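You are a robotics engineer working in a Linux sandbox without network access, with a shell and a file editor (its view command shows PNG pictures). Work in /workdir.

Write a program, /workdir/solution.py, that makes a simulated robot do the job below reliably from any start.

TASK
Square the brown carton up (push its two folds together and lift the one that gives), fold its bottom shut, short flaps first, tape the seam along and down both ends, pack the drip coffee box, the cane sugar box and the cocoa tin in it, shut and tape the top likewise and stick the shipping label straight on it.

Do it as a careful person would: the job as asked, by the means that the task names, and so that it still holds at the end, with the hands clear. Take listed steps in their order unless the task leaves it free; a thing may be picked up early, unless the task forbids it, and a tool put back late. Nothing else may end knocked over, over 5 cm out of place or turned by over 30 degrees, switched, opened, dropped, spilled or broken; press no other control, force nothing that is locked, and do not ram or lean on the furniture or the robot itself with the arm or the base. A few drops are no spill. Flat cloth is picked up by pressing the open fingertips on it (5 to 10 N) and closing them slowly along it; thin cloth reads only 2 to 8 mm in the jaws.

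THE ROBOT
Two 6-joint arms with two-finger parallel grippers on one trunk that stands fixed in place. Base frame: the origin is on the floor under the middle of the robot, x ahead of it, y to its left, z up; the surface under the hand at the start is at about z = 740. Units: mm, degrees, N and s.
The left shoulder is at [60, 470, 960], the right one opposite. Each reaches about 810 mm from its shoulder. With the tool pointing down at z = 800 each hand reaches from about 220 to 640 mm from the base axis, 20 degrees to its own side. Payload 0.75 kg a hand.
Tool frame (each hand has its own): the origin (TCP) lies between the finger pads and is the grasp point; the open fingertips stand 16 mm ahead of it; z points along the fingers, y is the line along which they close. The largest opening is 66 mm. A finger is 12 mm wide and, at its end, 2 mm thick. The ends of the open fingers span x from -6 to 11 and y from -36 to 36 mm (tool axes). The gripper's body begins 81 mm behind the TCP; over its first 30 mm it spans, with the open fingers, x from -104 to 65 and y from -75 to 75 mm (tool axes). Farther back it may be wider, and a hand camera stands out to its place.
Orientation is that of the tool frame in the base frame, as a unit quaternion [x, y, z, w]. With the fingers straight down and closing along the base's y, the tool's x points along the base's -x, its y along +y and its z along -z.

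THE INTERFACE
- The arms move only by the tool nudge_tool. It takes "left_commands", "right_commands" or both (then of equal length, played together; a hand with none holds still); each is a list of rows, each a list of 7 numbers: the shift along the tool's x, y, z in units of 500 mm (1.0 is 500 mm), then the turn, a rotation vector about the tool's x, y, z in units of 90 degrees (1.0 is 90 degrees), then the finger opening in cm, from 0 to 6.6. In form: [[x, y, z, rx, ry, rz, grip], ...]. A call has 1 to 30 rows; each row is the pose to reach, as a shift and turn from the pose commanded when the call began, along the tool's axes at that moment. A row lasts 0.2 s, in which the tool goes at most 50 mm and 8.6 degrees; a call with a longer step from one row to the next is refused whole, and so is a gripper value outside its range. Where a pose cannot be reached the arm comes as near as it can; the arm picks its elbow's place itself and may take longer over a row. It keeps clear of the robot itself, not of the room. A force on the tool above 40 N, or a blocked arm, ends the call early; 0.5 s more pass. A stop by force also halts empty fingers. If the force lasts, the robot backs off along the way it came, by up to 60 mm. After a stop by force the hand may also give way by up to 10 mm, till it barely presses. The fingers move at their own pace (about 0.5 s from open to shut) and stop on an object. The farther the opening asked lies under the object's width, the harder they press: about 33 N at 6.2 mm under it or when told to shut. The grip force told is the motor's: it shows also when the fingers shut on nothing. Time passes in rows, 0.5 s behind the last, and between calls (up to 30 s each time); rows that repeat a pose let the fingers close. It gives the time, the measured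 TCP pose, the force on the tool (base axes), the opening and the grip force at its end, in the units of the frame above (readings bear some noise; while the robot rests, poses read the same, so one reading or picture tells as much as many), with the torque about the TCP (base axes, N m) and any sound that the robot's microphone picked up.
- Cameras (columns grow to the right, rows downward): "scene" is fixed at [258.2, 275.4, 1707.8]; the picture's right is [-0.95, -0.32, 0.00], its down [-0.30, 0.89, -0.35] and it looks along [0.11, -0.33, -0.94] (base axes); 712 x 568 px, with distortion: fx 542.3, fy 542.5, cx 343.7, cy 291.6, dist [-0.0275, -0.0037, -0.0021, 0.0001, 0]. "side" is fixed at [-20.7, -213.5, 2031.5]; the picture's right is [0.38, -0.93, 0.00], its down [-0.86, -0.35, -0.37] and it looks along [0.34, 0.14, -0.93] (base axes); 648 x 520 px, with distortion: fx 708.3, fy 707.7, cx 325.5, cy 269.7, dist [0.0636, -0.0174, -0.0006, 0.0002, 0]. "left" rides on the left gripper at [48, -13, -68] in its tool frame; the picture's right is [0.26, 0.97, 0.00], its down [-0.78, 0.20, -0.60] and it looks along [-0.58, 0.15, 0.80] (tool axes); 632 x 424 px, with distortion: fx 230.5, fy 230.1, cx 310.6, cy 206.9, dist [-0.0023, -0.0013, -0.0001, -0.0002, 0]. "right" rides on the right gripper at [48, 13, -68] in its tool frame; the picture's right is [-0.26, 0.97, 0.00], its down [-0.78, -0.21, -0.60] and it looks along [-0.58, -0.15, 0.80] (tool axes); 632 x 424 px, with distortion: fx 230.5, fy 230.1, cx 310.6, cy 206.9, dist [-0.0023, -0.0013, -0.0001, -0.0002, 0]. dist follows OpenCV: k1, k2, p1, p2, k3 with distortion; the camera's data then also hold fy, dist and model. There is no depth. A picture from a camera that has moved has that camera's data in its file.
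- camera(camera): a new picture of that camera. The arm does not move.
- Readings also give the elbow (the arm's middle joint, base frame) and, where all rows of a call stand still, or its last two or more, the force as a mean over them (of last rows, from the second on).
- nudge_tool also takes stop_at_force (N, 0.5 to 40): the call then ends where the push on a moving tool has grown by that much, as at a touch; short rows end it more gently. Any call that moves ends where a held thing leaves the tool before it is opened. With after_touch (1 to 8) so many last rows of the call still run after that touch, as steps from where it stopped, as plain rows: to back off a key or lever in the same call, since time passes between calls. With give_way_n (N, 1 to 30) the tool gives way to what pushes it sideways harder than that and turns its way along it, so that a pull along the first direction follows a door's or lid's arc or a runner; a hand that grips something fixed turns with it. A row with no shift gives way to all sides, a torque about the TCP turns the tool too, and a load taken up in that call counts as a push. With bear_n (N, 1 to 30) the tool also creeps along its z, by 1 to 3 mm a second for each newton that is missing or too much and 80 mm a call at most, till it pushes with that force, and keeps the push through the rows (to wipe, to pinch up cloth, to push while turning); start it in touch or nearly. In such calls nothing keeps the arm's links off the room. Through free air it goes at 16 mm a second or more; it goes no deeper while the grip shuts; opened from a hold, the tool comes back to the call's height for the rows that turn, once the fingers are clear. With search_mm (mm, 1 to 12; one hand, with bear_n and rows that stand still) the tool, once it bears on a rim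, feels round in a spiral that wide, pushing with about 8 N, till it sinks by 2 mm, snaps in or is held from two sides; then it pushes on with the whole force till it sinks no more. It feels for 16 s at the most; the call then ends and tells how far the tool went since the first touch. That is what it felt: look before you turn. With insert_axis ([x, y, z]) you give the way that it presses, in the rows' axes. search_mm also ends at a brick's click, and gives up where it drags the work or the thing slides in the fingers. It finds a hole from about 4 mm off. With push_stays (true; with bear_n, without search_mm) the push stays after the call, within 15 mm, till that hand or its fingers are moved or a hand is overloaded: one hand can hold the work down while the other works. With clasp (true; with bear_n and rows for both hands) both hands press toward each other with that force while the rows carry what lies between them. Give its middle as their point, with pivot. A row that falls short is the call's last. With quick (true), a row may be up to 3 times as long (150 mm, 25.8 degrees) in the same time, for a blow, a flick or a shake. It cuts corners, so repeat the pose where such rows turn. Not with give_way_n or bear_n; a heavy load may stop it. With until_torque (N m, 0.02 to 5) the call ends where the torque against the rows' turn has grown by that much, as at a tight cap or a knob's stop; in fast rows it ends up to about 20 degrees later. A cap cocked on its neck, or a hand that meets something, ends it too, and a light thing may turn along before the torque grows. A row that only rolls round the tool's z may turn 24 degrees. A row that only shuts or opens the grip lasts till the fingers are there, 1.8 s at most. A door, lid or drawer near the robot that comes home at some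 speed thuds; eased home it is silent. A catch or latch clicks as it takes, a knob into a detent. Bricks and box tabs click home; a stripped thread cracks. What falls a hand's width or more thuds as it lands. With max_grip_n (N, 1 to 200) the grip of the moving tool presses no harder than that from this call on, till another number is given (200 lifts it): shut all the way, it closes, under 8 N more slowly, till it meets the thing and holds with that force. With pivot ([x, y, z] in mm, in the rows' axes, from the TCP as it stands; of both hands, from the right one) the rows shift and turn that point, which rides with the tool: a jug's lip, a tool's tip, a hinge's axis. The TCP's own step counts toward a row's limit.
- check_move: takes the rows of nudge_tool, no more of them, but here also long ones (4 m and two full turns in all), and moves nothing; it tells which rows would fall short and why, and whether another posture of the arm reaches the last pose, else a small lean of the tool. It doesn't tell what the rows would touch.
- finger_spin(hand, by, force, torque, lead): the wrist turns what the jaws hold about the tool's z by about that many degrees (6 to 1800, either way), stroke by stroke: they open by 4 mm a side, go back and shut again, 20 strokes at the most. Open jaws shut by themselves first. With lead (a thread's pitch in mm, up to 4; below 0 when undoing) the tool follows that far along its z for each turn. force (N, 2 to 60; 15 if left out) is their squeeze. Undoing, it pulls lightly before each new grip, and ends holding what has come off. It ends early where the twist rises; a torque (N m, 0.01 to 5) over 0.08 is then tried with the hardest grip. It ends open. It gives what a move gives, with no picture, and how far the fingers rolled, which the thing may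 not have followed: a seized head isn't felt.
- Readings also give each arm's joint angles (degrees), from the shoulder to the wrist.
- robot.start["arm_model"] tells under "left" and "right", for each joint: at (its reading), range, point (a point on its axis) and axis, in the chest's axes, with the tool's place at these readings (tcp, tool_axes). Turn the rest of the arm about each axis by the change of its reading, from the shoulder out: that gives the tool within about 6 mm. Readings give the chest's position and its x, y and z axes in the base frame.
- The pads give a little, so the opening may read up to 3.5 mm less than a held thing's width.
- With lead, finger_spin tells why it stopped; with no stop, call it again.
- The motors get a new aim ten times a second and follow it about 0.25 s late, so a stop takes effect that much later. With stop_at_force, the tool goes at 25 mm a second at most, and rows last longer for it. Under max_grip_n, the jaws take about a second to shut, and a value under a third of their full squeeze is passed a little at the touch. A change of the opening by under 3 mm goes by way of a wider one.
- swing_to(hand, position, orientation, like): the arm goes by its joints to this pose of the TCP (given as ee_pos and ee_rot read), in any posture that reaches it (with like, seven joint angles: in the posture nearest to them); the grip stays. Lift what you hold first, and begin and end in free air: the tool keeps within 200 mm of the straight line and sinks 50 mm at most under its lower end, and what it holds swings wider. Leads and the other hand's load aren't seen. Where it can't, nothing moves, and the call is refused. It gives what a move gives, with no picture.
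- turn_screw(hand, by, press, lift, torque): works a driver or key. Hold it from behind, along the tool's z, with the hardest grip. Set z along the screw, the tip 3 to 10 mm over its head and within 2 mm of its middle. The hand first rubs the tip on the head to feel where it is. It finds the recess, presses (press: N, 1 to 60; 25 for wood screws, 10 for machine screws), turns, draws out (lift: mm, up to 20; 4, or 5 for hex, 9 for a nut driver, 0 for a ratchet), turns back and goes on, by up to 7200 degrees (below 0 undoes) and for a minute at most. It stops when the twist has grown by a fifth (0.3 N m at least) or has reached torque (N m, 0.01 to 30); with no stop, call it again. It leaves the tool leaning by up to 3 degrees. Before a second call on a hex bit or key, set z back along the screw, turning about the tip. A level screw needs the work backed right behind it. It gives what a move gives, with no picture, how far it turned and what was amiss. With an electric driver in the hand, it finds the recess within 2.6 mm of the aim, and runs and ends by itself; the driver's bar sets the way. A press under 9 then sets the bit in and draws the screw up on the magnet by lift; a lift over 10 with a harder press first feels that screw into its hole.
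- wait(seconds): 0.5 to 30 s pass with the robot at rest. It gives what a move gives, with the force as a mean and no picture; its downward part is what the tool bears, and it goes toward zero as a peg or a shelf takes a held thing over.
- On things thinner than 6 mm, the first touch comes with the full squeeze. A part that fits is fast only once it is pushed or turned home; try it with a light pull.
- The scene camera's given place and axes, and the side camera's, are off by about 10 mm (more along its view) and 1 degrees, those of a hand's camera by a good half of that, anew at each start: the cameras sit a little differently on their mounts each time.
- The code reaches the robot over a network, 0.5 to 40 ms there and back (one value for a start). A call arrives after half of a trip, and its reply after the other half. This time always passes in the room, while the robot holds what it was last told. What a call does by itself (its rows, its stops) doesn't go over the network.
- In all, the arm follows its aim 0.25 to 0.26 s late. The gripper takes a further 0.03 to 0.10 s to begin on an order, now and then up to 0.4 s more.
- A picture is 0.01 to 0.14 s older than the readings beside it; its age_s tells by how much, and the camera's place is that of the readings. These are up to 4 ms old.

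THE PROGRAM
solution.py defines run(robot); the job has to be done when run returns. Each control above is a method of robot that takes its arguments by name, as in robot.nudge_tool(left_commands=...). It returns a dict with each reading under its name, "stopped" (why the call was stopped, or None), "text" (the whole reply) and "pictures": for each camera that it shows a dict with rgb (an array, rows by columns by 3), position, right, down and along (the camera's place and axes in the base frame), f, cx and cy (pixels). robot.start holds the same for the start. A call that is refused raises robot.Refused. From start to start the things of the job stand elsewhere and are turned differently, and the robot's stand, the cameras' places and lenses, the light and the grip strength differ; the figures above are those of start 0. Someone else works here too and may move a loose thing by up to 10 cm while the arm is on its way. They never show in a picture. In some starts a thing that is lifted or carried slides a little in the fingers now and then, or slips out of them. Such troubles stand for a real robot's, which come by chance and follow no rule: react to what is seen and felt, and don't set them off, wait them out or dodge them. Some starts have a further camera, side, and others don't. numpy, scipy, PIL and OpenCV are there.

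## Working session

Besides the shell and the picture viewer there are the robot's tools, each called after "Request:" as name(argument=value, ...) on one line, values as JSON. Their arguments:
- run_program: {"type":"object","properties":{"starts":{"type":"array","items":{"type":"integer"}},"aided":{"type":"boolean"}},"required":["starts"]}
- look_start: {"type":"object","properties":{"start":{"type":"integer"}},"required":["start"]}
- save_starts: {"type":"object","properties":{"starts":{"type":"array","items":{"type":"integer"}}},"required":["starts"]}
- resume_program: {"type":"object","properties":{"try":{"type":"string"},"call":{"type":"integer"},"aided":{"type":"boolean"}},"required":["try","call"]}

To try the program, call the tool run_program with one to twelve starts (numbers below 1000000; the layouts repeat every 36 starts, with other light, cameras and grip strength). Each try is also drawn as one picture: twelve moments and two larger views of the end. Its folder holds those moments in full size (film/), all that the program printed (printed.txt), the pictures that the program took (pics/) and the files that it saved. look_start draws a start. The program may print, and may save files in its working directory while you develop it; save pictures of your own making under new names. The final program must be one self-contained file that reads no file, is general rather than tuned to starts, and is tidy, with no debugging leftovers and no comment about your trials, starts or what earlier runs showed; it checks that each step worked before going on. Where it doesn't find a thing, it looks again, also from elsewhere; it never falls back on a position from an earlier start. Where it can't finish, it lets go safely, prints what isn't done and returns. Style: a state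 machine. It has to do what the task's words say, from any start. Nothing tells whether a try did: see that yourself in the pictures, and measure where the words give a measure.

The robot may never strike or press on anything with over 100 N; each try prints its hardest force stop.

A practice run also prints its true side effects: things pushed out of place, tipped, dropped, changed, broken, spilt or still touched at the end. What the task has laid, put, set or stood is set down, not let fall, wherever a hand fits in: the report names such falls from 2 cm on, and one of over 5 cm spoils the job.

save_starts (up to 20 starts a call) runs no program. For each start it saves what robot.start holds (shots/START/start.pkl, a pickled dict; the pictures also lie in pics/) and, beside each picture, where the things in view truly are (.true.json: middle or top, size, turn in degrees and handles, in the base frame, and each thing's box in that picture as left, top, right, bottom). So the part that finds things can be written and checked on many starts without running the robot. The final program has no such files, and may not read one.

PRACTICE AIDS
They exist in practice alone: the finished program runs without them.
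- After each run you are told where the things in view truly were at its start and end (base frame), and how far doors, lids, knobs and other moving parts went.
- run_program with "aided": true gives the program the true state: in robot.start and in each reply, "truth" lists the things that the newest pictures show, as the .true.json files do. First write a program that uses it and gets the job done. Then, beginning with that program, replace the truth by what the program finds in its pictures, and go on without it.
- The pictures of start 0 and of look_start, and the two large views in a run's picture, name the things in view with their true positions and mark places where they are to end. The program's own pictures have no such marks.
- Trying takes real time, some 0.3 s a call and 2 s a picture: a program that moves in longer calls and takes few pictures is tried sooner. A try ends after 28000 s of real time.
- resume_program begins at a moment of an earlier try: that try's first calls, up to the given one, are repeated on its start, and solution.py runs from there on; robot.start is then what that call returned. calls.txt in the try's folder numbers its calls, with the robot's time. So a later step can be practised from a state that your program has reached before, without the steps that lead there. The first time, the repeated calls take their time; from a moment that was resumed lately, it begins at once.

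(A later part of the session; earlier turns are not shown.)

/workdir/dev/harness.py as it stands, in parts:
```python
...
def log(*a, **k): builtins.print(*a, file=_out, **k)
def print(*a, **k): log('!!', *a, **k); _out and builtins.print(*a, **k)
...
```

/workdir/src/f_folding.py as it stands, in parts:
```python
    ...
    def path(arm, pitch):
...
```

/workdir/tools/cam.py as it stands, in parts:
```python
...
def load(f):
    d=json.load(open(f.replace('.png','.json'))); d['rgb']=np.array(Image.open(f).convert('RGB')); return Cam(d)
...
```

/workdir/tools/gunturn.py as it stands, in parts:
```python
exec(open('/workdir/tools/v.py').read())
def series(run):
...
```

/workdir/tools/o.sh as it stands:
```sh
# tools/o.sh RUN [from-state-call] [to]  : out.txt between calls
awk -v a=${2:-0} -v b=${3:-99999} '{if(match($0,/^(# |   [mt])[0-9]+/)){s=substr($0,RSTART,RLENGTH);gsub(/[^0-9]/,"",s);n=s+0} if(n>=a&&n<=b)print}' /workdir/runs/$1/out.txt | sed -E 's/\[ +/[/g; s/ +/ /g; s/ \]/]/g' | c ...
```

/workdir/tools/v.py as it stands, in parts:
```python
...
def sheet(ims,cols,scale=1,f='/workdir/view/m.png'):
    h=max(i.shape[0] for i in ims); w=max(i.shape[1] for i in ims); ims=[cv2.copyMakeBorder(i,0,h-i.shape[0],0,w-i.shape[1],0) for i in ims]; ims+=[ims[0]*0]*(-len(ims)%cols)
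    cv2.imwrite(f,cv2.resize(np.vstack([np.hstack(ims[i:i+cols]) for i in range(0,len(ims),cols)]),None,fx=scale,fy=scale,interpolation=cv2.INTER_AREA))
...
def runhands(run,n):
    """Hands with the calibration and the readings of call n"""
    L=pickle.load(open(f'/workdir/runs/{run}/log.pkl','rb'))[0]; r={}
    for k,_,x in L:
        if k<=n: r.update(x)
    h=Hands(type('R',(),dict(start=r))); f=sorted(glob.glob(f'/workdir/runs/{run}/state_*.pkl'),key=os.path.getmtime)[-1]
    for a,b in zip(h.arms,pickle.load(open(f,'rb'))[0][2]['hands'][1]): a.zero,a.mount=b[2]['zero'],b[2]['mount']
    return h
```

View /workdir/view/m.png

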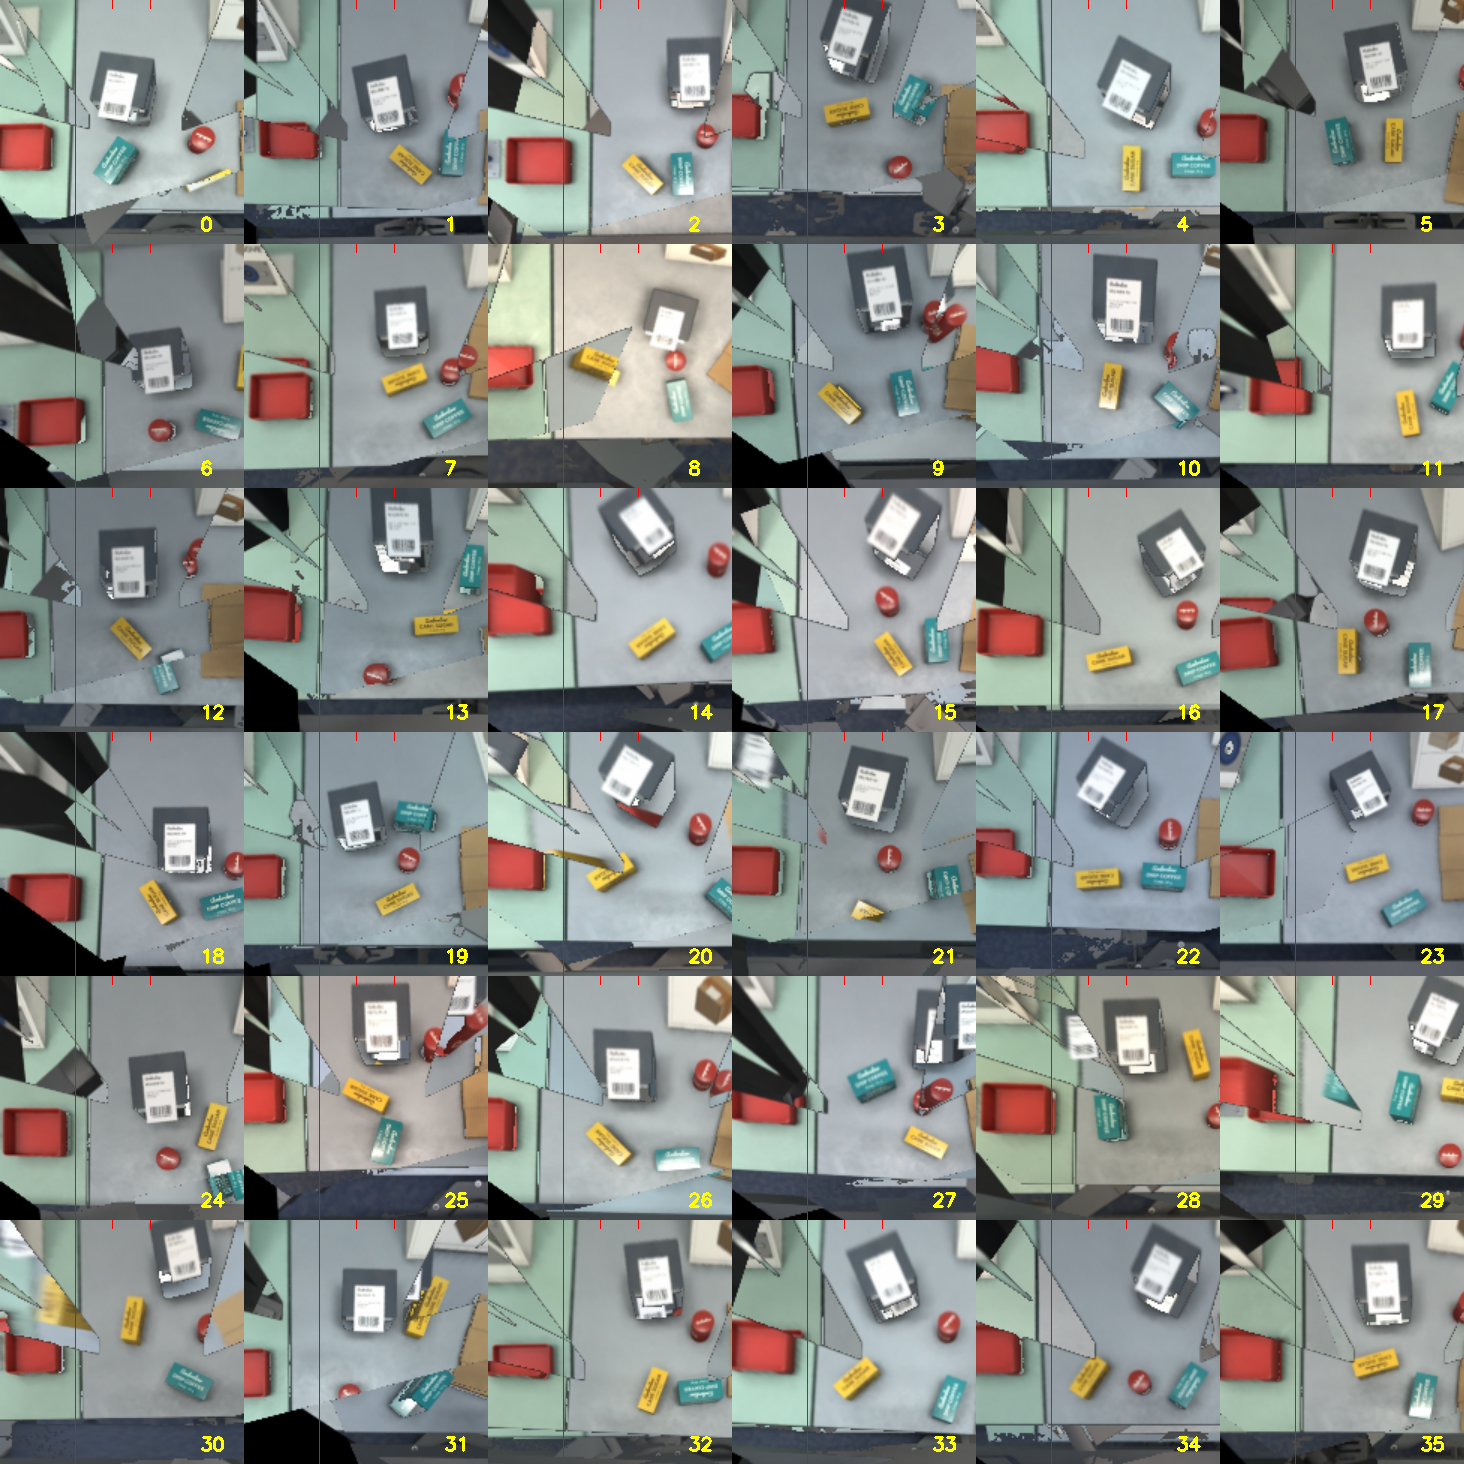

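```bash
cd /workdir && cat dev/harness.py | cut -c1-260
```

```text
# ======== development harness (not part of the final program)
import os, pickle, builtins, time, traceback
np.set_printoptions(precision=1, suppress=True, linewidth=200)
_out = open('out.txt', 'a', buffering=1) if 'runs' in os.getcwd() else None
def log(*a, **k): builtins.print(*a, file=_out, **k)
def print(*a, **k): log('!!', *a, **k); _out and builtins.print(*a, **k)
class Spy:
    def __init__(s, robot, n=0):
        s.r, s.n, s.start, s.Refused, s.T, s.now, s.log, s.t = robot, n, robot.start, robot.Refused, {}, {}, [], 0; s.note(robot.start)
    def note(s, r):
        t = r.get('truth') or []; s.now = {x['name']: x for x in (t['things'] if isinstance(t, dict) else t)}
        for k, x in s.now.items():
            if k in s.T and 'centre' in x and (k == 'brown carton' or 'carton' not in k) and k != 'leaflet' and (d := norm(vec(*x['centre']) - s.T[k]['centre'])) > 25 and min(norm(vec(*r.get(a + '_ee_pos', (0, 0, 0))) - x['centre']) for a in ('left', 'right'))
        s.T.update(s.now); s.t = r.get('time', s.t)
    def __getattr__(s, name):
        if name.startswith('__'): raise AttributeError(name)
        def call(**k):
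            s.n += 1
            try: r = getattr(s.r, name)(**k)
            except s.Refused as e: log(f'  REFUSED {s.n}', str(e)[:150]); raise
            s.note(r); s.log.append((s.n, name, {k: v for k, v in r.items() if k != 'pictures'}))
            for l in r['text'].split('\n'):
                if 'out of reach' in l: log(f'  SHORT {s.n}', l[:5], l[50:190])
                if l.startswith('stopped'): log(f'  STOP {s.n}', l[8:100])
                if l.startswith('heard') and re.sub('rip|snap|[, ]', '', l[6:]): log(f'  SOUND {s.n}', l[6:80])
            return r
        return call
SPY = JOB = None
def flapstate():
    return ' '.join(f"{''.join(w[0] for w in n.split()[2:])}={t['now']:.0f}" for n, t in sorted(SPY.now.items()) if 'now' in t and 'carton' in n and abs(t['now']) > 2.5 and abs(t['now'] - 90) > 1.5 and 'back wall' not in n and 'right wall' not in n)
def true_carton():
    T = SPY.T
    try:
        p, q = vec(*T['brown carton back wall']['pivot']), vec(*T['brown carton left wall']['pivot']); u = unit(p - q)
        v = unit(q - vec(*T['brown carton left wall']['centre']) - 1.75 * u); return np.r_[(p + q) / 2 - 75 * v, heading_of(u)]
    except KeyError: return np.zeros(4)
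def hook(owner, name):
    def deco(f):
        old = owner[name] if isinstance(owner, dict) else getattr(owner, name)
        def new(*a, **k): return f(old, *a, **k)
        owner.__setitem__(name, new) if isinstance(owner, dict) else setattr(owner, name, new)
    return deco
@hook(Hands, 'move')
def _(old, s, left=None, right=None, **k):
    try: old(s, left, right, **k)
    finally:
        log(f'   m{SPY.n}', *[f"{a.name[0]} {s.tip(a).round().astype(int)} e{s.lag(a).round().astype(int)} F{np.round(s.reading[a.name+'_contact_force']).astype(int)} g{s.gap(a):.0f}" + (f" D{d:.0f}" if (d := norm(a.order.p - s.reading[a.name+'_ee_pos'])) > 45
                            for a, p in zip(s.arms, (left, right)) if p is not None], flapstate())
@hook(Hands, 'enter')
def _(old, s, arm, paths, touching=('carton',)):
    p = s.plan(arm, paths, touching); log(f'  enter {SPY.n} {arm.name} room {p.room:.0f} option', [k for k, x in enumerate(paths) if x is p.path], None if p.q is None else p.q.round().astype(int))
    return old(s, arm, paths, touching)
PICS = []
@hook(Eyes, 'shoot')
def _(old, s, camera):
    r = old(s, camera); r[0]['n'] = SPY.n; return r
@hook(Picture, '__init__')
def _(old, s, shot, *a): old(s, shot, *a); s.n = shot.get('n', 0); PICS.append((s.n, s.p, s.R))
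@hook(Picture, 'remounted')
def _(old, s, *a): old(s, *a); PICS.append((s.n, s.p, s.R)); return s
def overlay(shape, r, pictures):
    for k, p in enumerate(pictures):
        f = f'see_{p.n:04d}.jpg'; im = cv2.imread(f) if os.path.exists(f) else np.clip(p.rgb - 4, 0, 255).astype('u1')[..., ::-1].copy()
        for q in p.silhouette(shape.hulls(r.x), None if r.nudges is None else r.nudges[k]):
            cv2.polylines(im, [(np.clip(q, -2000, 2000) * 16).round().astype('i4')], True, (0, 255, 0) if r.quality > .6 else (0, 0, 255), 1, cv2.LINE_AA, 4)
        cv2.imwrite(f, im)
@hook(globals(), 'find')
def _(old, shape, expected, pictures, *a):
    t = time.process_time(); r = old(shape, expected, pictures, *a); overlay(shape, r, pictures)
    log(f'  find {[p.n for p in pictures]} {shape.colour} q {r.quality:.2f}', r.x, f'{time.process_time() - t:.1f}s'); return r
@hook(globals(), 'fit')
def _(old, shape, guess, pictures, cov=None):
    r = old(shape, guess, pictures, cov)
    if cov is not None or shape.spread[0] < 10: overlay(shape, r, pictures); log(f'  fit {[p.n for p in pictures]} q {r.quality:.2f}', r.x)
    return r
@hook(Eyes, 'calibrate')
def _(old, s, flat):
    x = old(s, flat)
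    for a in s.hands.arms: log('  cal', a.name, a.zero, a.mount)
    return x
@hook(Scene, 'see_flat')
def _(old, s, *a):
    r = old(s, *a); t = SPY.T.get('brown carton back wall')
    if t: u = unit((vec(*t['pivot']) - SPY.T['brown carton left wall']['pivot']) * LEVEL); log('  = flat', s.carton, 'err', s.carton - np.r_[(t['pivot'] - 180 * u)[:2], heading_of(u)])
    return r
@hook(Scene, 'see_carton')
def _(old, s, *a):
    r = old(s, *a); t = true_carton(); log('  = carton', s.carton, 'flaps', np.round(s.flaps).astype(int), *(['err', s.carton[:2] - t[:2], '%.1f' % wrap(s.carton[2] - t[3], 180), 'z %.0f' % t[2], flapstate()] if SPY.T else [])); return r
@hook(Scene, 'see_good')
def _(old, s, name, *a):
    old(s, name, *a); t = SPY.T.get(name); g = s.goods[name]
    if t: log('  =', name, g.origin[:2], 'err', g.origin[:2] - t['centre'][:2], '%.0f' % wrap(g.heading - t['yaw'], 1 if 'tin' in name else 180))
@hook(Scene, 'see_label')
def _(old, s, *a):
    old(s, *a); t = SPY.T.get('shipping label'); g = s.label
    if t: log('  = label', g.origin[:2], 'err', g.origin[:2] - t['centre'][:2], '%.1f' % wrap(g.heading - t['yaw'] - 90, 180))
@hook(Scene, 'see_gun')
def _(old, s, *a):
    old(s, *a); t = SPY.T.get('red tape gun'); g = s.gun
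    if t: log('  = gun', g.origin[:2], 'err', (g.at(-197, 33) - Frame(*t['centre'][:2], t['yaw']).at(141.5 - 197, 33 - 50.5))[:2], '%.1f' % wrap(g.heading - t['yaw']))
def true_roller(s):
    g = SPY.now.get('red tape gun')
    if not g: return ''
    from scipy.optimize import least_squares
    c, h = vec(*g['centre']), vec(*g['handles'][0]); G0 = s.hands.where(s.arm).R @ GUN_GRIP[1].T
    G = turn(least_squares(lambda x: np.r_[c + turn(x) @ G0 @ vec(-93.3, -17.2, 0) - h, 100 * ((turn(x) @ G0)[:, 2] @ G0[:, 1])], np.zeros(3)).x) @ G0
    t = true_carton(); u = toward(s.box.heading + wrap(t[3] - s.box.heading, 180)); o = c + G @ vec(141.5, -50.5, 0) - t[:3] - 52 * Z
    return 'true %.0f %.0f v %.0f psi %.0f' % (-o @ u, o[2], o @ np.cross(Z, u), math.degrees(math.atan2(-G[2, 0], G[:, 0] @ u)))
@hook(TapeRun, 'go')
def _(old, s, *keys, **k):
    n = len(s.hands.sounds); r = old(s, *keys, **k); log(f'   t{SPY.n}', true_roller(s), 'est %.0f %.0f' % tuple(s.place), 'want', *np.round(s.key).astype(int), 'gap %.1f' % s.hands.gap(s.arm), *s.hands.sounds[n:]); return r
@hook(Scene, 'see_tape')
def _(old, s):
    r = old(s); log('  = tape', *(f'{100 * x:.0f}' for x in r)); return r
@hook(Scene, 'in_carton')
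def _(old, s, name):
    r = old(s, name); t = SPY.T.get(name); b = s.creases; c = true_carton(); log('  = in carton', name, r, *([np.round([(t['centre'] - c[:3]) @ b.u, (t['centre'] - c[:3]) @ b.v, t['centre'][2]]), 'yaw %.0f' % wrap(t['yaw'] - c[3], 180)] if t else [])); return 
@hook(globals(), 'measure_grip')
def _(old, eyes, grip, spread):
    r = old(eyes, grip, spread); GRIPS.append((SPY.n, grip, r, eyes.hands.where(eyes.hands.right)[:2], SPY.now.get('red tape gun'))); return r
GRIPS = []
@hook(Job, 'advance')
def _(old, s):
    robot, s.hands.robot = s.hands.robot, None
    pickle.dump((plain(s), SPY.T), open(f'state_{SPY.n}.pkl', 'wb')); s.hands.robot = robot
    log(f'# {SPY.n} {s.state} t={SPY.t:.0f} real={time.time() - T0:.0f}')
    if s.state in STOP: s.state = None; s.todo = []; return
    old(s)
def plain(o, seen=None):
    """classes of this file by name, so that a later version can load them"""
    if isinstance(o, tuple) and hasattr(o, '_fields'): return ('@nt', type(o).__name__, [plain(x) for x in o])
    if isinstance(o, Eyes): return ('@eyes', o.bare, o.slack is CAMERA_SLACK)
    if isinstance(o, Hands): return ('@hands', [plain(a) for a in o.arms], plain(o.blocks), {k: v for k, v in o.reading.items() if k != 'pictures'})
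    if isinstance(o, (Job, Arm, Frame)): return ('@', type(o).__name__, plain(o.__dict__))
    if isinstance(o, Scene): return {k: plain(v) for k, v in o.__dict__.items() if k not in ('hands', 'eyes', 'outline')} | dict(outline=o.outline and o.outline.x)
    if isinstance(o, Counter): return o
    if isinstance(o, dict): return {k: plain(v) for k, v in o.items()}
    if isinstance(o, list): return [plain(x) for x in o]
    return o
def revive(o):
    if isinstance(o, tuple) and o and isinstance(o[0], str) and o[0] == '@nt': return globals()[o[1]](*map(revive, o[2]))
    if isinstance(o, tuple) and o and isinstance(o[0], str) and o[0] == '@': x = object.__new__(globals()[o[1]]); x.__dict__.update(revive(o[2])); return x
    if isinstance(o, Counter): return o
    if isinstance(o, dict): return {k: revive(v) for k, v in o.items()}
    if isinstance(o, list): return [revive(x) for x in o]
    return o
STOP = (); RESUME = None; STATE = None; T0 = time.time()
def run(robot):
    global SPY, JOB
    SPY = Spy(robot, RESUME[1] if RESUME else 0); JOB = job = Job(SPY)
    if RESUME:
        d, T = pickle.load(open(f'/workdir/runs/{RESUME[0]}/state_{RESUME[1]}.pkl', 'rb')); d = d[2]; h, e = d.pop('hands'), d.pop('eyes'); SPY.T = {**T, **SPY.T}
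        job.scene.__dict__.update(revive(d.pop('scene'))); job.__dict__.update(revive(d)); job.eyes.bare = e[1]; x = job.scene.outline; job.scene.outline = None if x is None else Sighting({3: FLAT_CARTON, 4: TUBE, 8: standing_carton(False), 12: standing_carton
        for a, b in zip(job.hands.arms, revive(h[1])): a.__dict__.update(b.__dict__)
        job.hands.blocks = revive(h[2]); job.hands.reading = {**h[3], **job.hands.reading}; job.state = STATE or job.state; job.setbacks.clear()
    try: job.run()
    except Exception: log(traceback.format_exc()); raise
    finally: log(f'# {SPY.n} end t={SPY.t:.0f} real={time.time() - T0:.0f}'); pickle.dump((SPY.log, PICS), open('log.pkl', 'wb')); pickle.dump(GRIPS, open('grips.pkl', 'wb'))
```

```bash
cd /workdir && cat > /tmp/bare.py <<'E'
exec(open('/workdir/tools/v.py').read())
ims=[]
for r in sorted(glob.glob(f'/workdir/runs/{sys.argv[1]}_*')):
    fs=sorted(glob.glob(r+'/state_*.pkl'),key=os.path.getmtime)
    row=[]
    for f in (fs[2],fs[min(len(fs)-1,7)]):
        d=pickle.load(open(f,'rb'))[0][2]; b=d['eyes'][1].reshape(50,50)[::-1,::-1]
        row.append(cv2.resize((b*200).astype('u1'),None,fx=3,fy=3,interpolation=0))
    im=cv2.cvtColor(np.hstack(row),cv2.COLOR_GRAY2BGR); cv2.putText(im,r.split('start')[1],(100,20),0,.6,(0,0,255),2); ims.append(cv2.copyMakeBorder(im,3,3,3,3,0,value=(255,0,0)))
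sheet(ims,4,1)
E
python3 /tmp/bare.py 058
```

```text
(no output)
```

View /workdir/view/m.png

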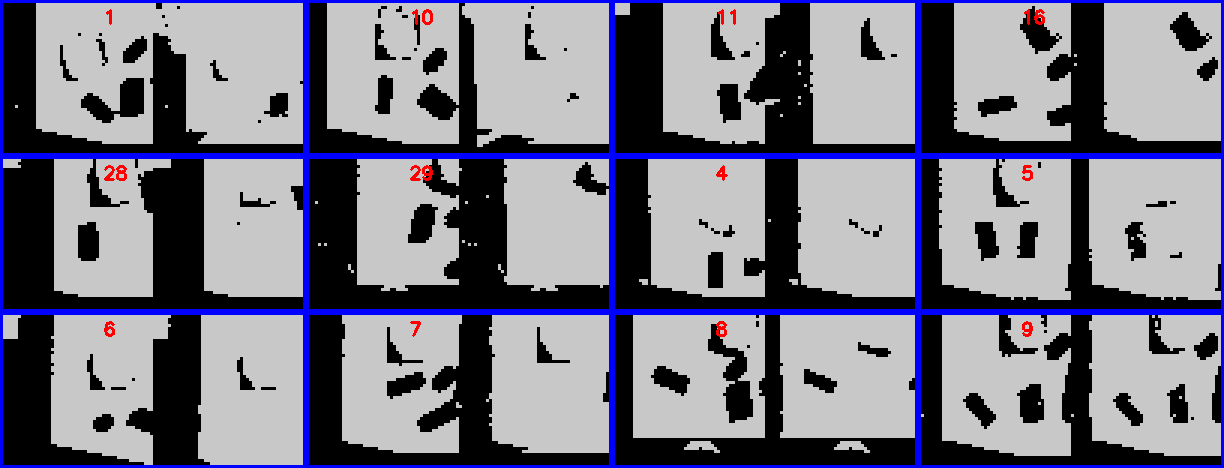

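```bash
cd /workdir && W=150 tools/o.sh 058_start1 505 545 | grep -v "^ m.* r \[" | head -60; echo;  W=150 tools/o.sh 058_start7 512 545 | grep -v "^ m.* r \[" | head -60
```

```text
 t505 true 117 4 v 4 psi 36 est 117 4 want 108 12 38 0 4 gap 21.7
 t506 true 126 -1 v 12 psi 22 est 127 -1 want 128 -4 24 0 0 gap 21.7
 fit [508] q 0.58 [-2.7 -1.1 3.3 1.8]
 t509 true 130 -2 v -1 psi 22 est 130 -2 want 128 -5 24 0 0 gap 21.7
 t510 true 122 -13 v -1 psi 24 est 118 -9 want 120 -8 24 -3 0 gap 21.8
 t511 true 122 -13 v -1 psi 24 est 119 -7 want 120 -8 24 -3 0 gap 21.8
 t512 true 120 -13 v -2 psi 25 est 127 -16 want 120 -5 24 -4 0 gap 22.5
 t513 true 121 -6 v -2 psi 23 est 119 -6 want 120 -5 24 -4 0 gap 23.0 rip
 t514 true 122 -11 v -3 psi 23 est 121 -11 want 120 -12 24 -4 0 gap 23.4
 t515 true 122 -17 v -5 psi 22 est 120 -16 want 120 -20 24 -4 0 gap 23.4
 t516 true 121 -24 v -4 psi 21 est 120 -25 want 120 -29 24 -4 0 gap 23.4
 t517 true 121 -39 v -6 psi 28 est 121 -39 want 120 -38 30 -4 0 gap 23.5
 t518 true 122 -47 v -9 psi 28 est 119 -46 want 120 -48 30 -4 0 gap 23.5 rip
 t519 true 122 -51 v -6 psi 29 est 121 -50 want 120 -54 30 -4 0 gap 23.6
 t520 true 121 -58 v -14 psi 35 est 123 -59 want 120 -54 36 -4 0 gap 24.4 snap rip
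 t521 true 163 -47 v -16 psi 34 est 163 -46 want 160 -48 36 0 0 gap 24.5
 STOP 522 in row 4 (right hand): the force on the tool passed its limit at 40 N (the readings are from
!! tape: stopped in row 4 (right hand): the force on the tool passed its limit at 40 N (the readings are from after the stop); the commanded pose is n
 m523 l [431 44 952] e[2 1 -1] F[2 -1 -2] g0 
 t524 true 160 -58 v -19 psi 33 est 160 -58 want 160 -42 36 0 0 gap 24.5
 t526 true -194 21 v 22 psi 108 est -199 35 want -170 60 120 0 0 gap 21.9 snap
 SHORT 529 right arm can: row 12 (row 12: the arm can't take that pose from this posture; short by 7.0 mm and 4.0 degrees)
 SHORT 532 right arm can: row 1 (row 1: joint 6 at its end (1 is at the shoulder); short by 23.0 mm and 1.0 degrees)
# 536 check_tape t=839 real=1409
 m538 l [281 109 1085] e[0 -2 1] F[0 0 1] g65 
 find [540, 544] card q 0.97 [375.7 -14.1 -51.4 0.3 90. 90. 90. 85.5] 0.2s
 = carton [375.7 -14.1 -51.2] flaps [90 90 90 85] err [-5.3 4.9] 0.2 z 792 
 = tape 17 17 18 59 51 52 53 52 51 51 49 50 25 24 22

 t512 true 121 -14 v 9 psi 25 est 121 -8 want 120 -8 24 -3 0 gap 21.4 rip
 t513 true 120 -11 v 7 psi 25 est 120 -6 want 120 -5 24 -4 0 gap 21.4
 t514 true 121 -17 v 5 psi 25 est 120 -11 want 120 -12 24 -4 0 gap 21.4
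 t515 true 121 -25 v 5 psi 25 est 120 -19 want 120 -20 24 -4 0 gap 21.4 rip
 t516 true 120 -32 v 5 psi 24 est 120 -26 want 120 -29 24 -4 0 gap 21.4
 t517 true 120 -42 v 7 psi 31 est 120 -37 want 120 -38 30 -4 0 gap 21.4 rip
 t518 true 120 -53 v 5 psi 32 est 124 -52 want 120 -48 30 -4 0 gap 21.9
 t519 true 122 -56 v 6 psi 31 est 117 -50 want 120 -54 30 -4 0 gap 21.8 snap rip
 t520 true 121 -63 v 5 psi 39 est 127 -64 want 120 -54 36 -4 0 gap 22.6
 t521 true 122 -62 v 6 psi 44 est 124 -60 want 120 -54 42 -4 0 gap 23.4
 t522 true 121 -60 v 6 psi 49 est 125 -58 want 120 -54 48 -4 0 gap 23.9 snap
 t523 true 159 -48 v 4 psi 48 est 164 -46 want 160 -48 48 0 0 gap 24.1
 t525 true -205 -21 v 15 psi 104 est -183 60 want -170 60 120 0 0 gap 23.1
 SOUND 526 thud
 STOP 526 in row 4 (right hand): the held thing left the tool; the commanded pose is now the measured 
!! tape: stopped in row 4 (right hand): the held thing left the tool; the commanded pose is now the measured one
 m527 l [430 37 953] e[-1 1 0] F[-1 -1 -2] g0 
 MOVED 528 red tape gun [571. -236. 947.] -> [582. -360. 767.]
# 531 check_tape t=834 real=1431
 m533 l [283 103 1084] e[-1 -1 0] F[-2 3 -2] g66 
 find [535, 539] card q 0.97 [380.1 -21. -49. 0.2 90. 90. 90. 85.4] 0.2s
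 = carton [380.1 -21. -48.9] flaps [90 90 90 85] err [3.9 1.8] -0.6 z 792 
 = tape 13 15 17 56 51 53 53 53 51 52 50 49 29 27 23
```

```bash
cd /workdir && cat tools/slips.py; python3 tools/slips.py 058 2>&1 | head -40; grep -h "snap" runs/05[5-8]_*/out.txt | awk '{print $5,$6,$7,$8,"lean",$15,$18,$19,$20,$21,$22}' | sort -k6,6n | awk '{printf "%s | ", $0} NR%3==0{print ""}' | head -40
```

```text
import sys,glob,pickle,numpy as np
from scipy.spatial.transform import Rotation
np.set_printoptions(precision=0,suppress=True,linewidth=170)
for d in sorted(sum((glob.glob(f'/workdir/runs/{r}_start*') for r in sys.argv[1:]),[])):
    try: L=pickle.load(open(d+'/log.pkl','rb'))[0]
    except Exception: continue
    last={}; out=[]; F=[]
    for k,name,r in L:
        t=r.get('truth') or []; t=t['things'] if isinstance(t,dict) else t
        if 'right_ee_pos' not in r: continue
        for x in t:
            n=x['name']
            if n not in ('red tape gun','drip coffee box','cane sugar box','cocoa tin','shipping label'): continue
            a='right' if 'gun' in n else 'left'
            R=Rotation.from_quat(r[a+'_ee_rot']).as_matrix(); p=np.array(r[a+'_ee_pos'])
            loc=R.T@((x['handles'][0] if 'gun' in n else x['centre'])-p)
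            held=r[a+'_gripper_force']>10 and np.linalg.norm(loc)<130 and (r[a+'_finger_gap']>10 or 'label' in n)
            if held and 'gun' in n: F.append(r[a+'_gripper_force'])
            if held and n in last and np.linalg.norm(loc-last[n][1])>(9 if 'gun' in n else 5) and 'label' not in n: out.append(f"{k} {n.split()[-2]} {last[n][1]}->{loc} t={r['time']:.0f}")
            if held: last[n]=(k,loc)
            else: last.pop(n,None)
    print(d.split('/')[-1],'grip %.0f'%np.median(F) if F else '',*out[:8],sep='\n    ')
058_start1
    grip 23
    66 sugar [-5.  5. 17.]->[ 6. 10. 20.] t=82
    67 sugar [ 6. 10. 20.]->[ 8.  7. 17.] t=84
    80 coffee [ 2. 14. 22.]->[ 8.  4. 25.] t=105
    94 cocoa [10. 10. 21.]->[-7. 18. 26.] t=127
    95 cocoa [-7. 18. 26.]->[-1. 15. 22.] t=128
    96 cocoa [-1. 15. 22.]->[-7. 17. 23.] t=131
    344 coffee [35.  1. 18.]->[40. 10. 20.] t=538
    367 sugar [32.  5. 12.]->[40. 10. 13.] t=572
058_start10
    grip 33
    64 sugar [ 4.  9. 18.]->[ 3.  4. 15.] t=77
    78 coffee [-8.  7. 23.]->[ 7.  7. 28.] t=100
    79 coffee [ 7.  7. 28.]->[ 6.  2. 25.] t=102
    92 cocoa [ 9.  3. 13.]->[ 5.  5. 17.] t=123
    343 coffee [31.  2. 15.]->[36. 10. 16.] t=535
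    366 sugar [31.  3. 11.]->[38. 10. 10.] t=569
    387 cocoa [ 9.  9. 22.]->[13. 15. 20.] t=600
    392 sugar [112.   4.  28.]->[ 83.   9. -52.] t=607
058_start11
    grip 32
    75 coffee [ 6.  4. 23.]->[ 7.  2. 28.] t=99
    93 cocoa [ 1. -9. 24.]->[  8. -11.  23.] t=129
058_start16
    grip 21
    211 tape [-47.  -6.  -9.]->[-32.   0. -12.] t=336
    212 tape [-32.   0. -12.]->[-47.  16. -15.] t=341
    213 tape [-47.  16. -15.]->[-33.  10. -11.] t=344
    234 tape [-33.   9.  -9.]->[-44.  13. -13.] t=369
    274 tape [-54. -10. -21.]->[-44.   6. -19.] t=419
    275 tape [-44.   6. -19.]->[-32.  12. -14.] t=423
    276 tape [-32.  12. -14.]->[-42.  14. -20.] t=425
    277 tape [-42.  14. -20.]->[-25.   1. -18.] t=429
058_start28
    
    74 cocoa [ 1. -3. 16.]->[ 6. -2. 16.] t=96
058_start29
    grip 32
    61 cocoa [ 5.  5. 21.]->[-1.  4. 22.] t=75
v -1 psi 33 lean 30 gap 23.4 snap rip  | v -14 psi 30 lean 30 gap 24.8 snap rip  | v -2 psi 32 lean 30 gap 24.9 snap rip  | 
v -4 psi 31 lean 30 gap 24.8 snap rip  | v 0 psi 34 lean 30 gap 22.5 snap rip  | v 1 psi 31 lean 30 gap 22.1 snap rip  | 
v 1 psi 33 lean 30 gap 21.8 rip snap rip | v 2 psi 32 lean 30 gap 22.9 snap rip  | v 2 psi 33 lean 30 gap 21.9 snap rip  | 
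v 5 psi 31 lean 30 gap 21.7 snap rip  | v 6 psi 31 lean 30 gap 21.8 snap rip  | v 7 psi 28 lean 30 gap 21.7 snap rip  | 
v 9 psi 30 lean 30 gap 22.0 snap rip  | v -14 psi 35 lean 36 gap 24.4 snap rip  | v -1 psi 49 lean 48 gap 24.1 snap   | 
v -1 psi 51 lean 48 gap 24.1 snap   | v -18 psi 50 lean 48 gap 24.2 snap   | v -19 psi 47 lean 48 gap 26.7 snap   | 
v -2 psi 49 lean 48 gap 25.1 snap   | v -2 psi 50 lean 48 gap 20.9 snap   | v -3 psi 48 lean 48 gap 26.2 snap   | 
v -3 psi 49 lean 48 gap 23.3 snap   | v -3 psi 50 lean 48 gap 23.2 snap   | v -3 psi 50 lean 48 gap 23.4 snap   | 
v -4 psi 48 lean 48 gap 23.9 snap   | v -4 psi 49 lean 48 gap 23.0 snap   | v -5 psi 47 lean 48 gap 24.6 snap   | 
v -6 psi 49 lean 48 gap 26.9 snap   | v -7 psi 51 lean 48 gap 24.7 snap   | v -8 psi 49 lean 48 gap 26.1 snap   | 
v 0 psi 49 lean 48 gap 26.1 snap   | v 1 psi 50 lean 48 gap 21.7 snap   | v 1 psi 51 lean 48 gap 22.3 snap   | 
v 2 psi 47 lean 48 gap 23.7 snap   | v 2 psi 48 lean 48 gap 25.4 snap   | v 2 psi 49 lean 48 gap 22.3 snap   | 
v 3 psi 48 lean 48 gap 23.4 snap   | v 3 psi 49 lean 48 gap 22.6 snap   | v 3 psi 50 lean 48 gap 25.2 snap   | 
v 4 psi 49 lean 48 gap 21.8 snap   | v 5 psi 52 lean 48 gap 21.8 snap   | v 6 psi 49 lean 48 gap 23.9 snap   | 
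v 6 psi 50 lean 48 gap 23.0 snap   | v 7 psi 49 lean 48 gap 21.9 snap   | v 7 psi 49 lean 48 gap 26.4 snap   | 
v 7 psi 50 lean 48 gap 21.7 snap   | v 4 psi 52 lean 52 gap 23.0 snap   | v 1 psi 53 lean 54 gap 23.0 snap   | 
v 3 psi 55 lean 54 gap 21.9 snap   | v 24 psi 103 lean 98 gap 21.7 snap   | v 22 psi 108 lean 120 gap 21.9 snap   | 
v -7 psi 143 lean 145 gap 21.4 snap rip  | v -2 psi 147 lean 150 gap 21.6 snap rip  | v 7 psi 148 lean 150 gap 22.0 snap rip  | 
v -0 psi 154 lean 154 gap 22.3 snap rip  | v -3 psi 152 lean 154 gap 23.3 snap rip  | v -4 psi 151 lean 154 gap 23.3 snap rip  | 
```

```bash
cd /workdir && python3 - <<'E'
import pickle,re
for run,a,b in (('058_start1',519,526),('058_start7',523,528)):
    L,P=pickle.load(open(f'/workdir/runs/{run}/log.pkl','rb'))
    for k,n,r in L:
        if a<=k<=b:
            t=r.get('truth') or []; t=t['things'] if isinstance(t,dict) else t
            g=[x for x in t if 'gun' in x['name']]
            print(k,n,r.get('time'),r.get('right_ee_pos'),r.get('right_contact_force'),r.get('right_finger_gap'),r.get('right_gripper_force'),[l[:170] for l in r['text'].split('\n') if l.startswith(('heard','stopped'))], g and (g[0]['centre'],g[0]['handles'][0],g[0]['yaw']))
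E
```

```text
519 nudge_tool 801.7 [221.3, 200.7, 913.9] [-3.4, -2.3, -0.5] 23.6 23.2 [] ([244.0, 155.0, 905.0], [192.0, 229.0, 935.0], -55.0)
520 nudge_tool 802.7 [230.9, 188.9, 922.9] [-2.6, 13.7, -7.7] 24.4 22.5 ['heard: snap, rip'] ([251.0, 143.0, 908.0], [205.0, 216.0, 947.0], -57.0)
521 nudge_tool 804.2 [200.8, 221.3, 931.4] [2.1, -11.7, -1.7] 24.5 22.8 [] ([221.0, 175.0, 918.0], [174.0, 248.0, 956.0], -57.0)
522 nudge_tool 805.4 [211.3, 208.0, 897.0] [0.1, -10.4, 1.6] 24.5 23.2 ['stopped in row 4 (right hand): the force on the tool passed its limit at 40 N (the readings are from after the stop); the commanded pose is now the measured one'] ([231.0, 162.0, 881.0], [187.0, 235.0, 923.0], -60.0)
523 nudge_tool 808.4 [211.4, 208.0, 896.9] [0.0, -9.6, 0.7] 24.5 23.2 [] ([231.0, 162.0, 881.0], [187.0, 235.0, 923.0], -60.0)
524 nudge_tool 809.5 [200.1, 220.5, 917.2] [-0.1, 6.4, -7.6] 24.5 22.8 [] ([221.0, 174.0, 905.0], [174.0, 248.0, 941.0], -58.0)
525 nudge_tool 815.0 [442.1, -79.1, 1073.2] [3.5, 5.0, -5.5] 22.7 23.1 ['heard: snap'] ([451.0, -92.0, 1016.0], [433.0, -86.0, 1109.0], 49.0)
526 nudge_tool 818.1 [563.4, -239.4, 1044.6] [-5.3, -1.5, -3.2] 21.9 23.5 [] ([563.0, -239.0, 983.0], [562.0, -256.0, 1077.0], 108.0)
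523 nudge_tool 814.3 [212.9, 176.6, 960.5] [0.1, -8.0, -2.9] 24.1 32.7 [] ([235.0, 141.0, 935.0], [185.0, 197.0, 993.0], -47.0)
524 nudge_tool 819.9 [427.9, -67.5, 1090.0] [2.9, 4.6, -4.9] 21.5 33.1 [] ([434.0, -79.0, 1038.0], [416.0, -63.0, 1131.0], -21.0)
525 nudge_tool 823.2 [586.9, -254.0, 1062.5] [-4.0, -0.3, 0.5] 23.1 1.9 [] ([571.0, -236.0, 947.0], [570.0, -245.0, 1042.0], 117.0)
526 nudge_tool 824.5 [565.8, -313.0, 1069.5] [-4.6, 0.0, -0.7] 0.3 26.3 ['heard: thud', 'stopped in row 4 (right hand): the held thing left the tool; the commanded pose is now the measured one'] []
527 nudge_tool 827.5 [566.4, -309.1, 1071.0] [-3.4, -0.3, -0.2] 0.3 26.1 [] []
528 swing_to 829.1 [566.6, -309.0, 1071.3] [-3.7, -0.5, -0.1] 0.3 26.0 [] ([582.0, -360.0, 767.0], [643.0, -432.0, 761.0], 141.0)
```

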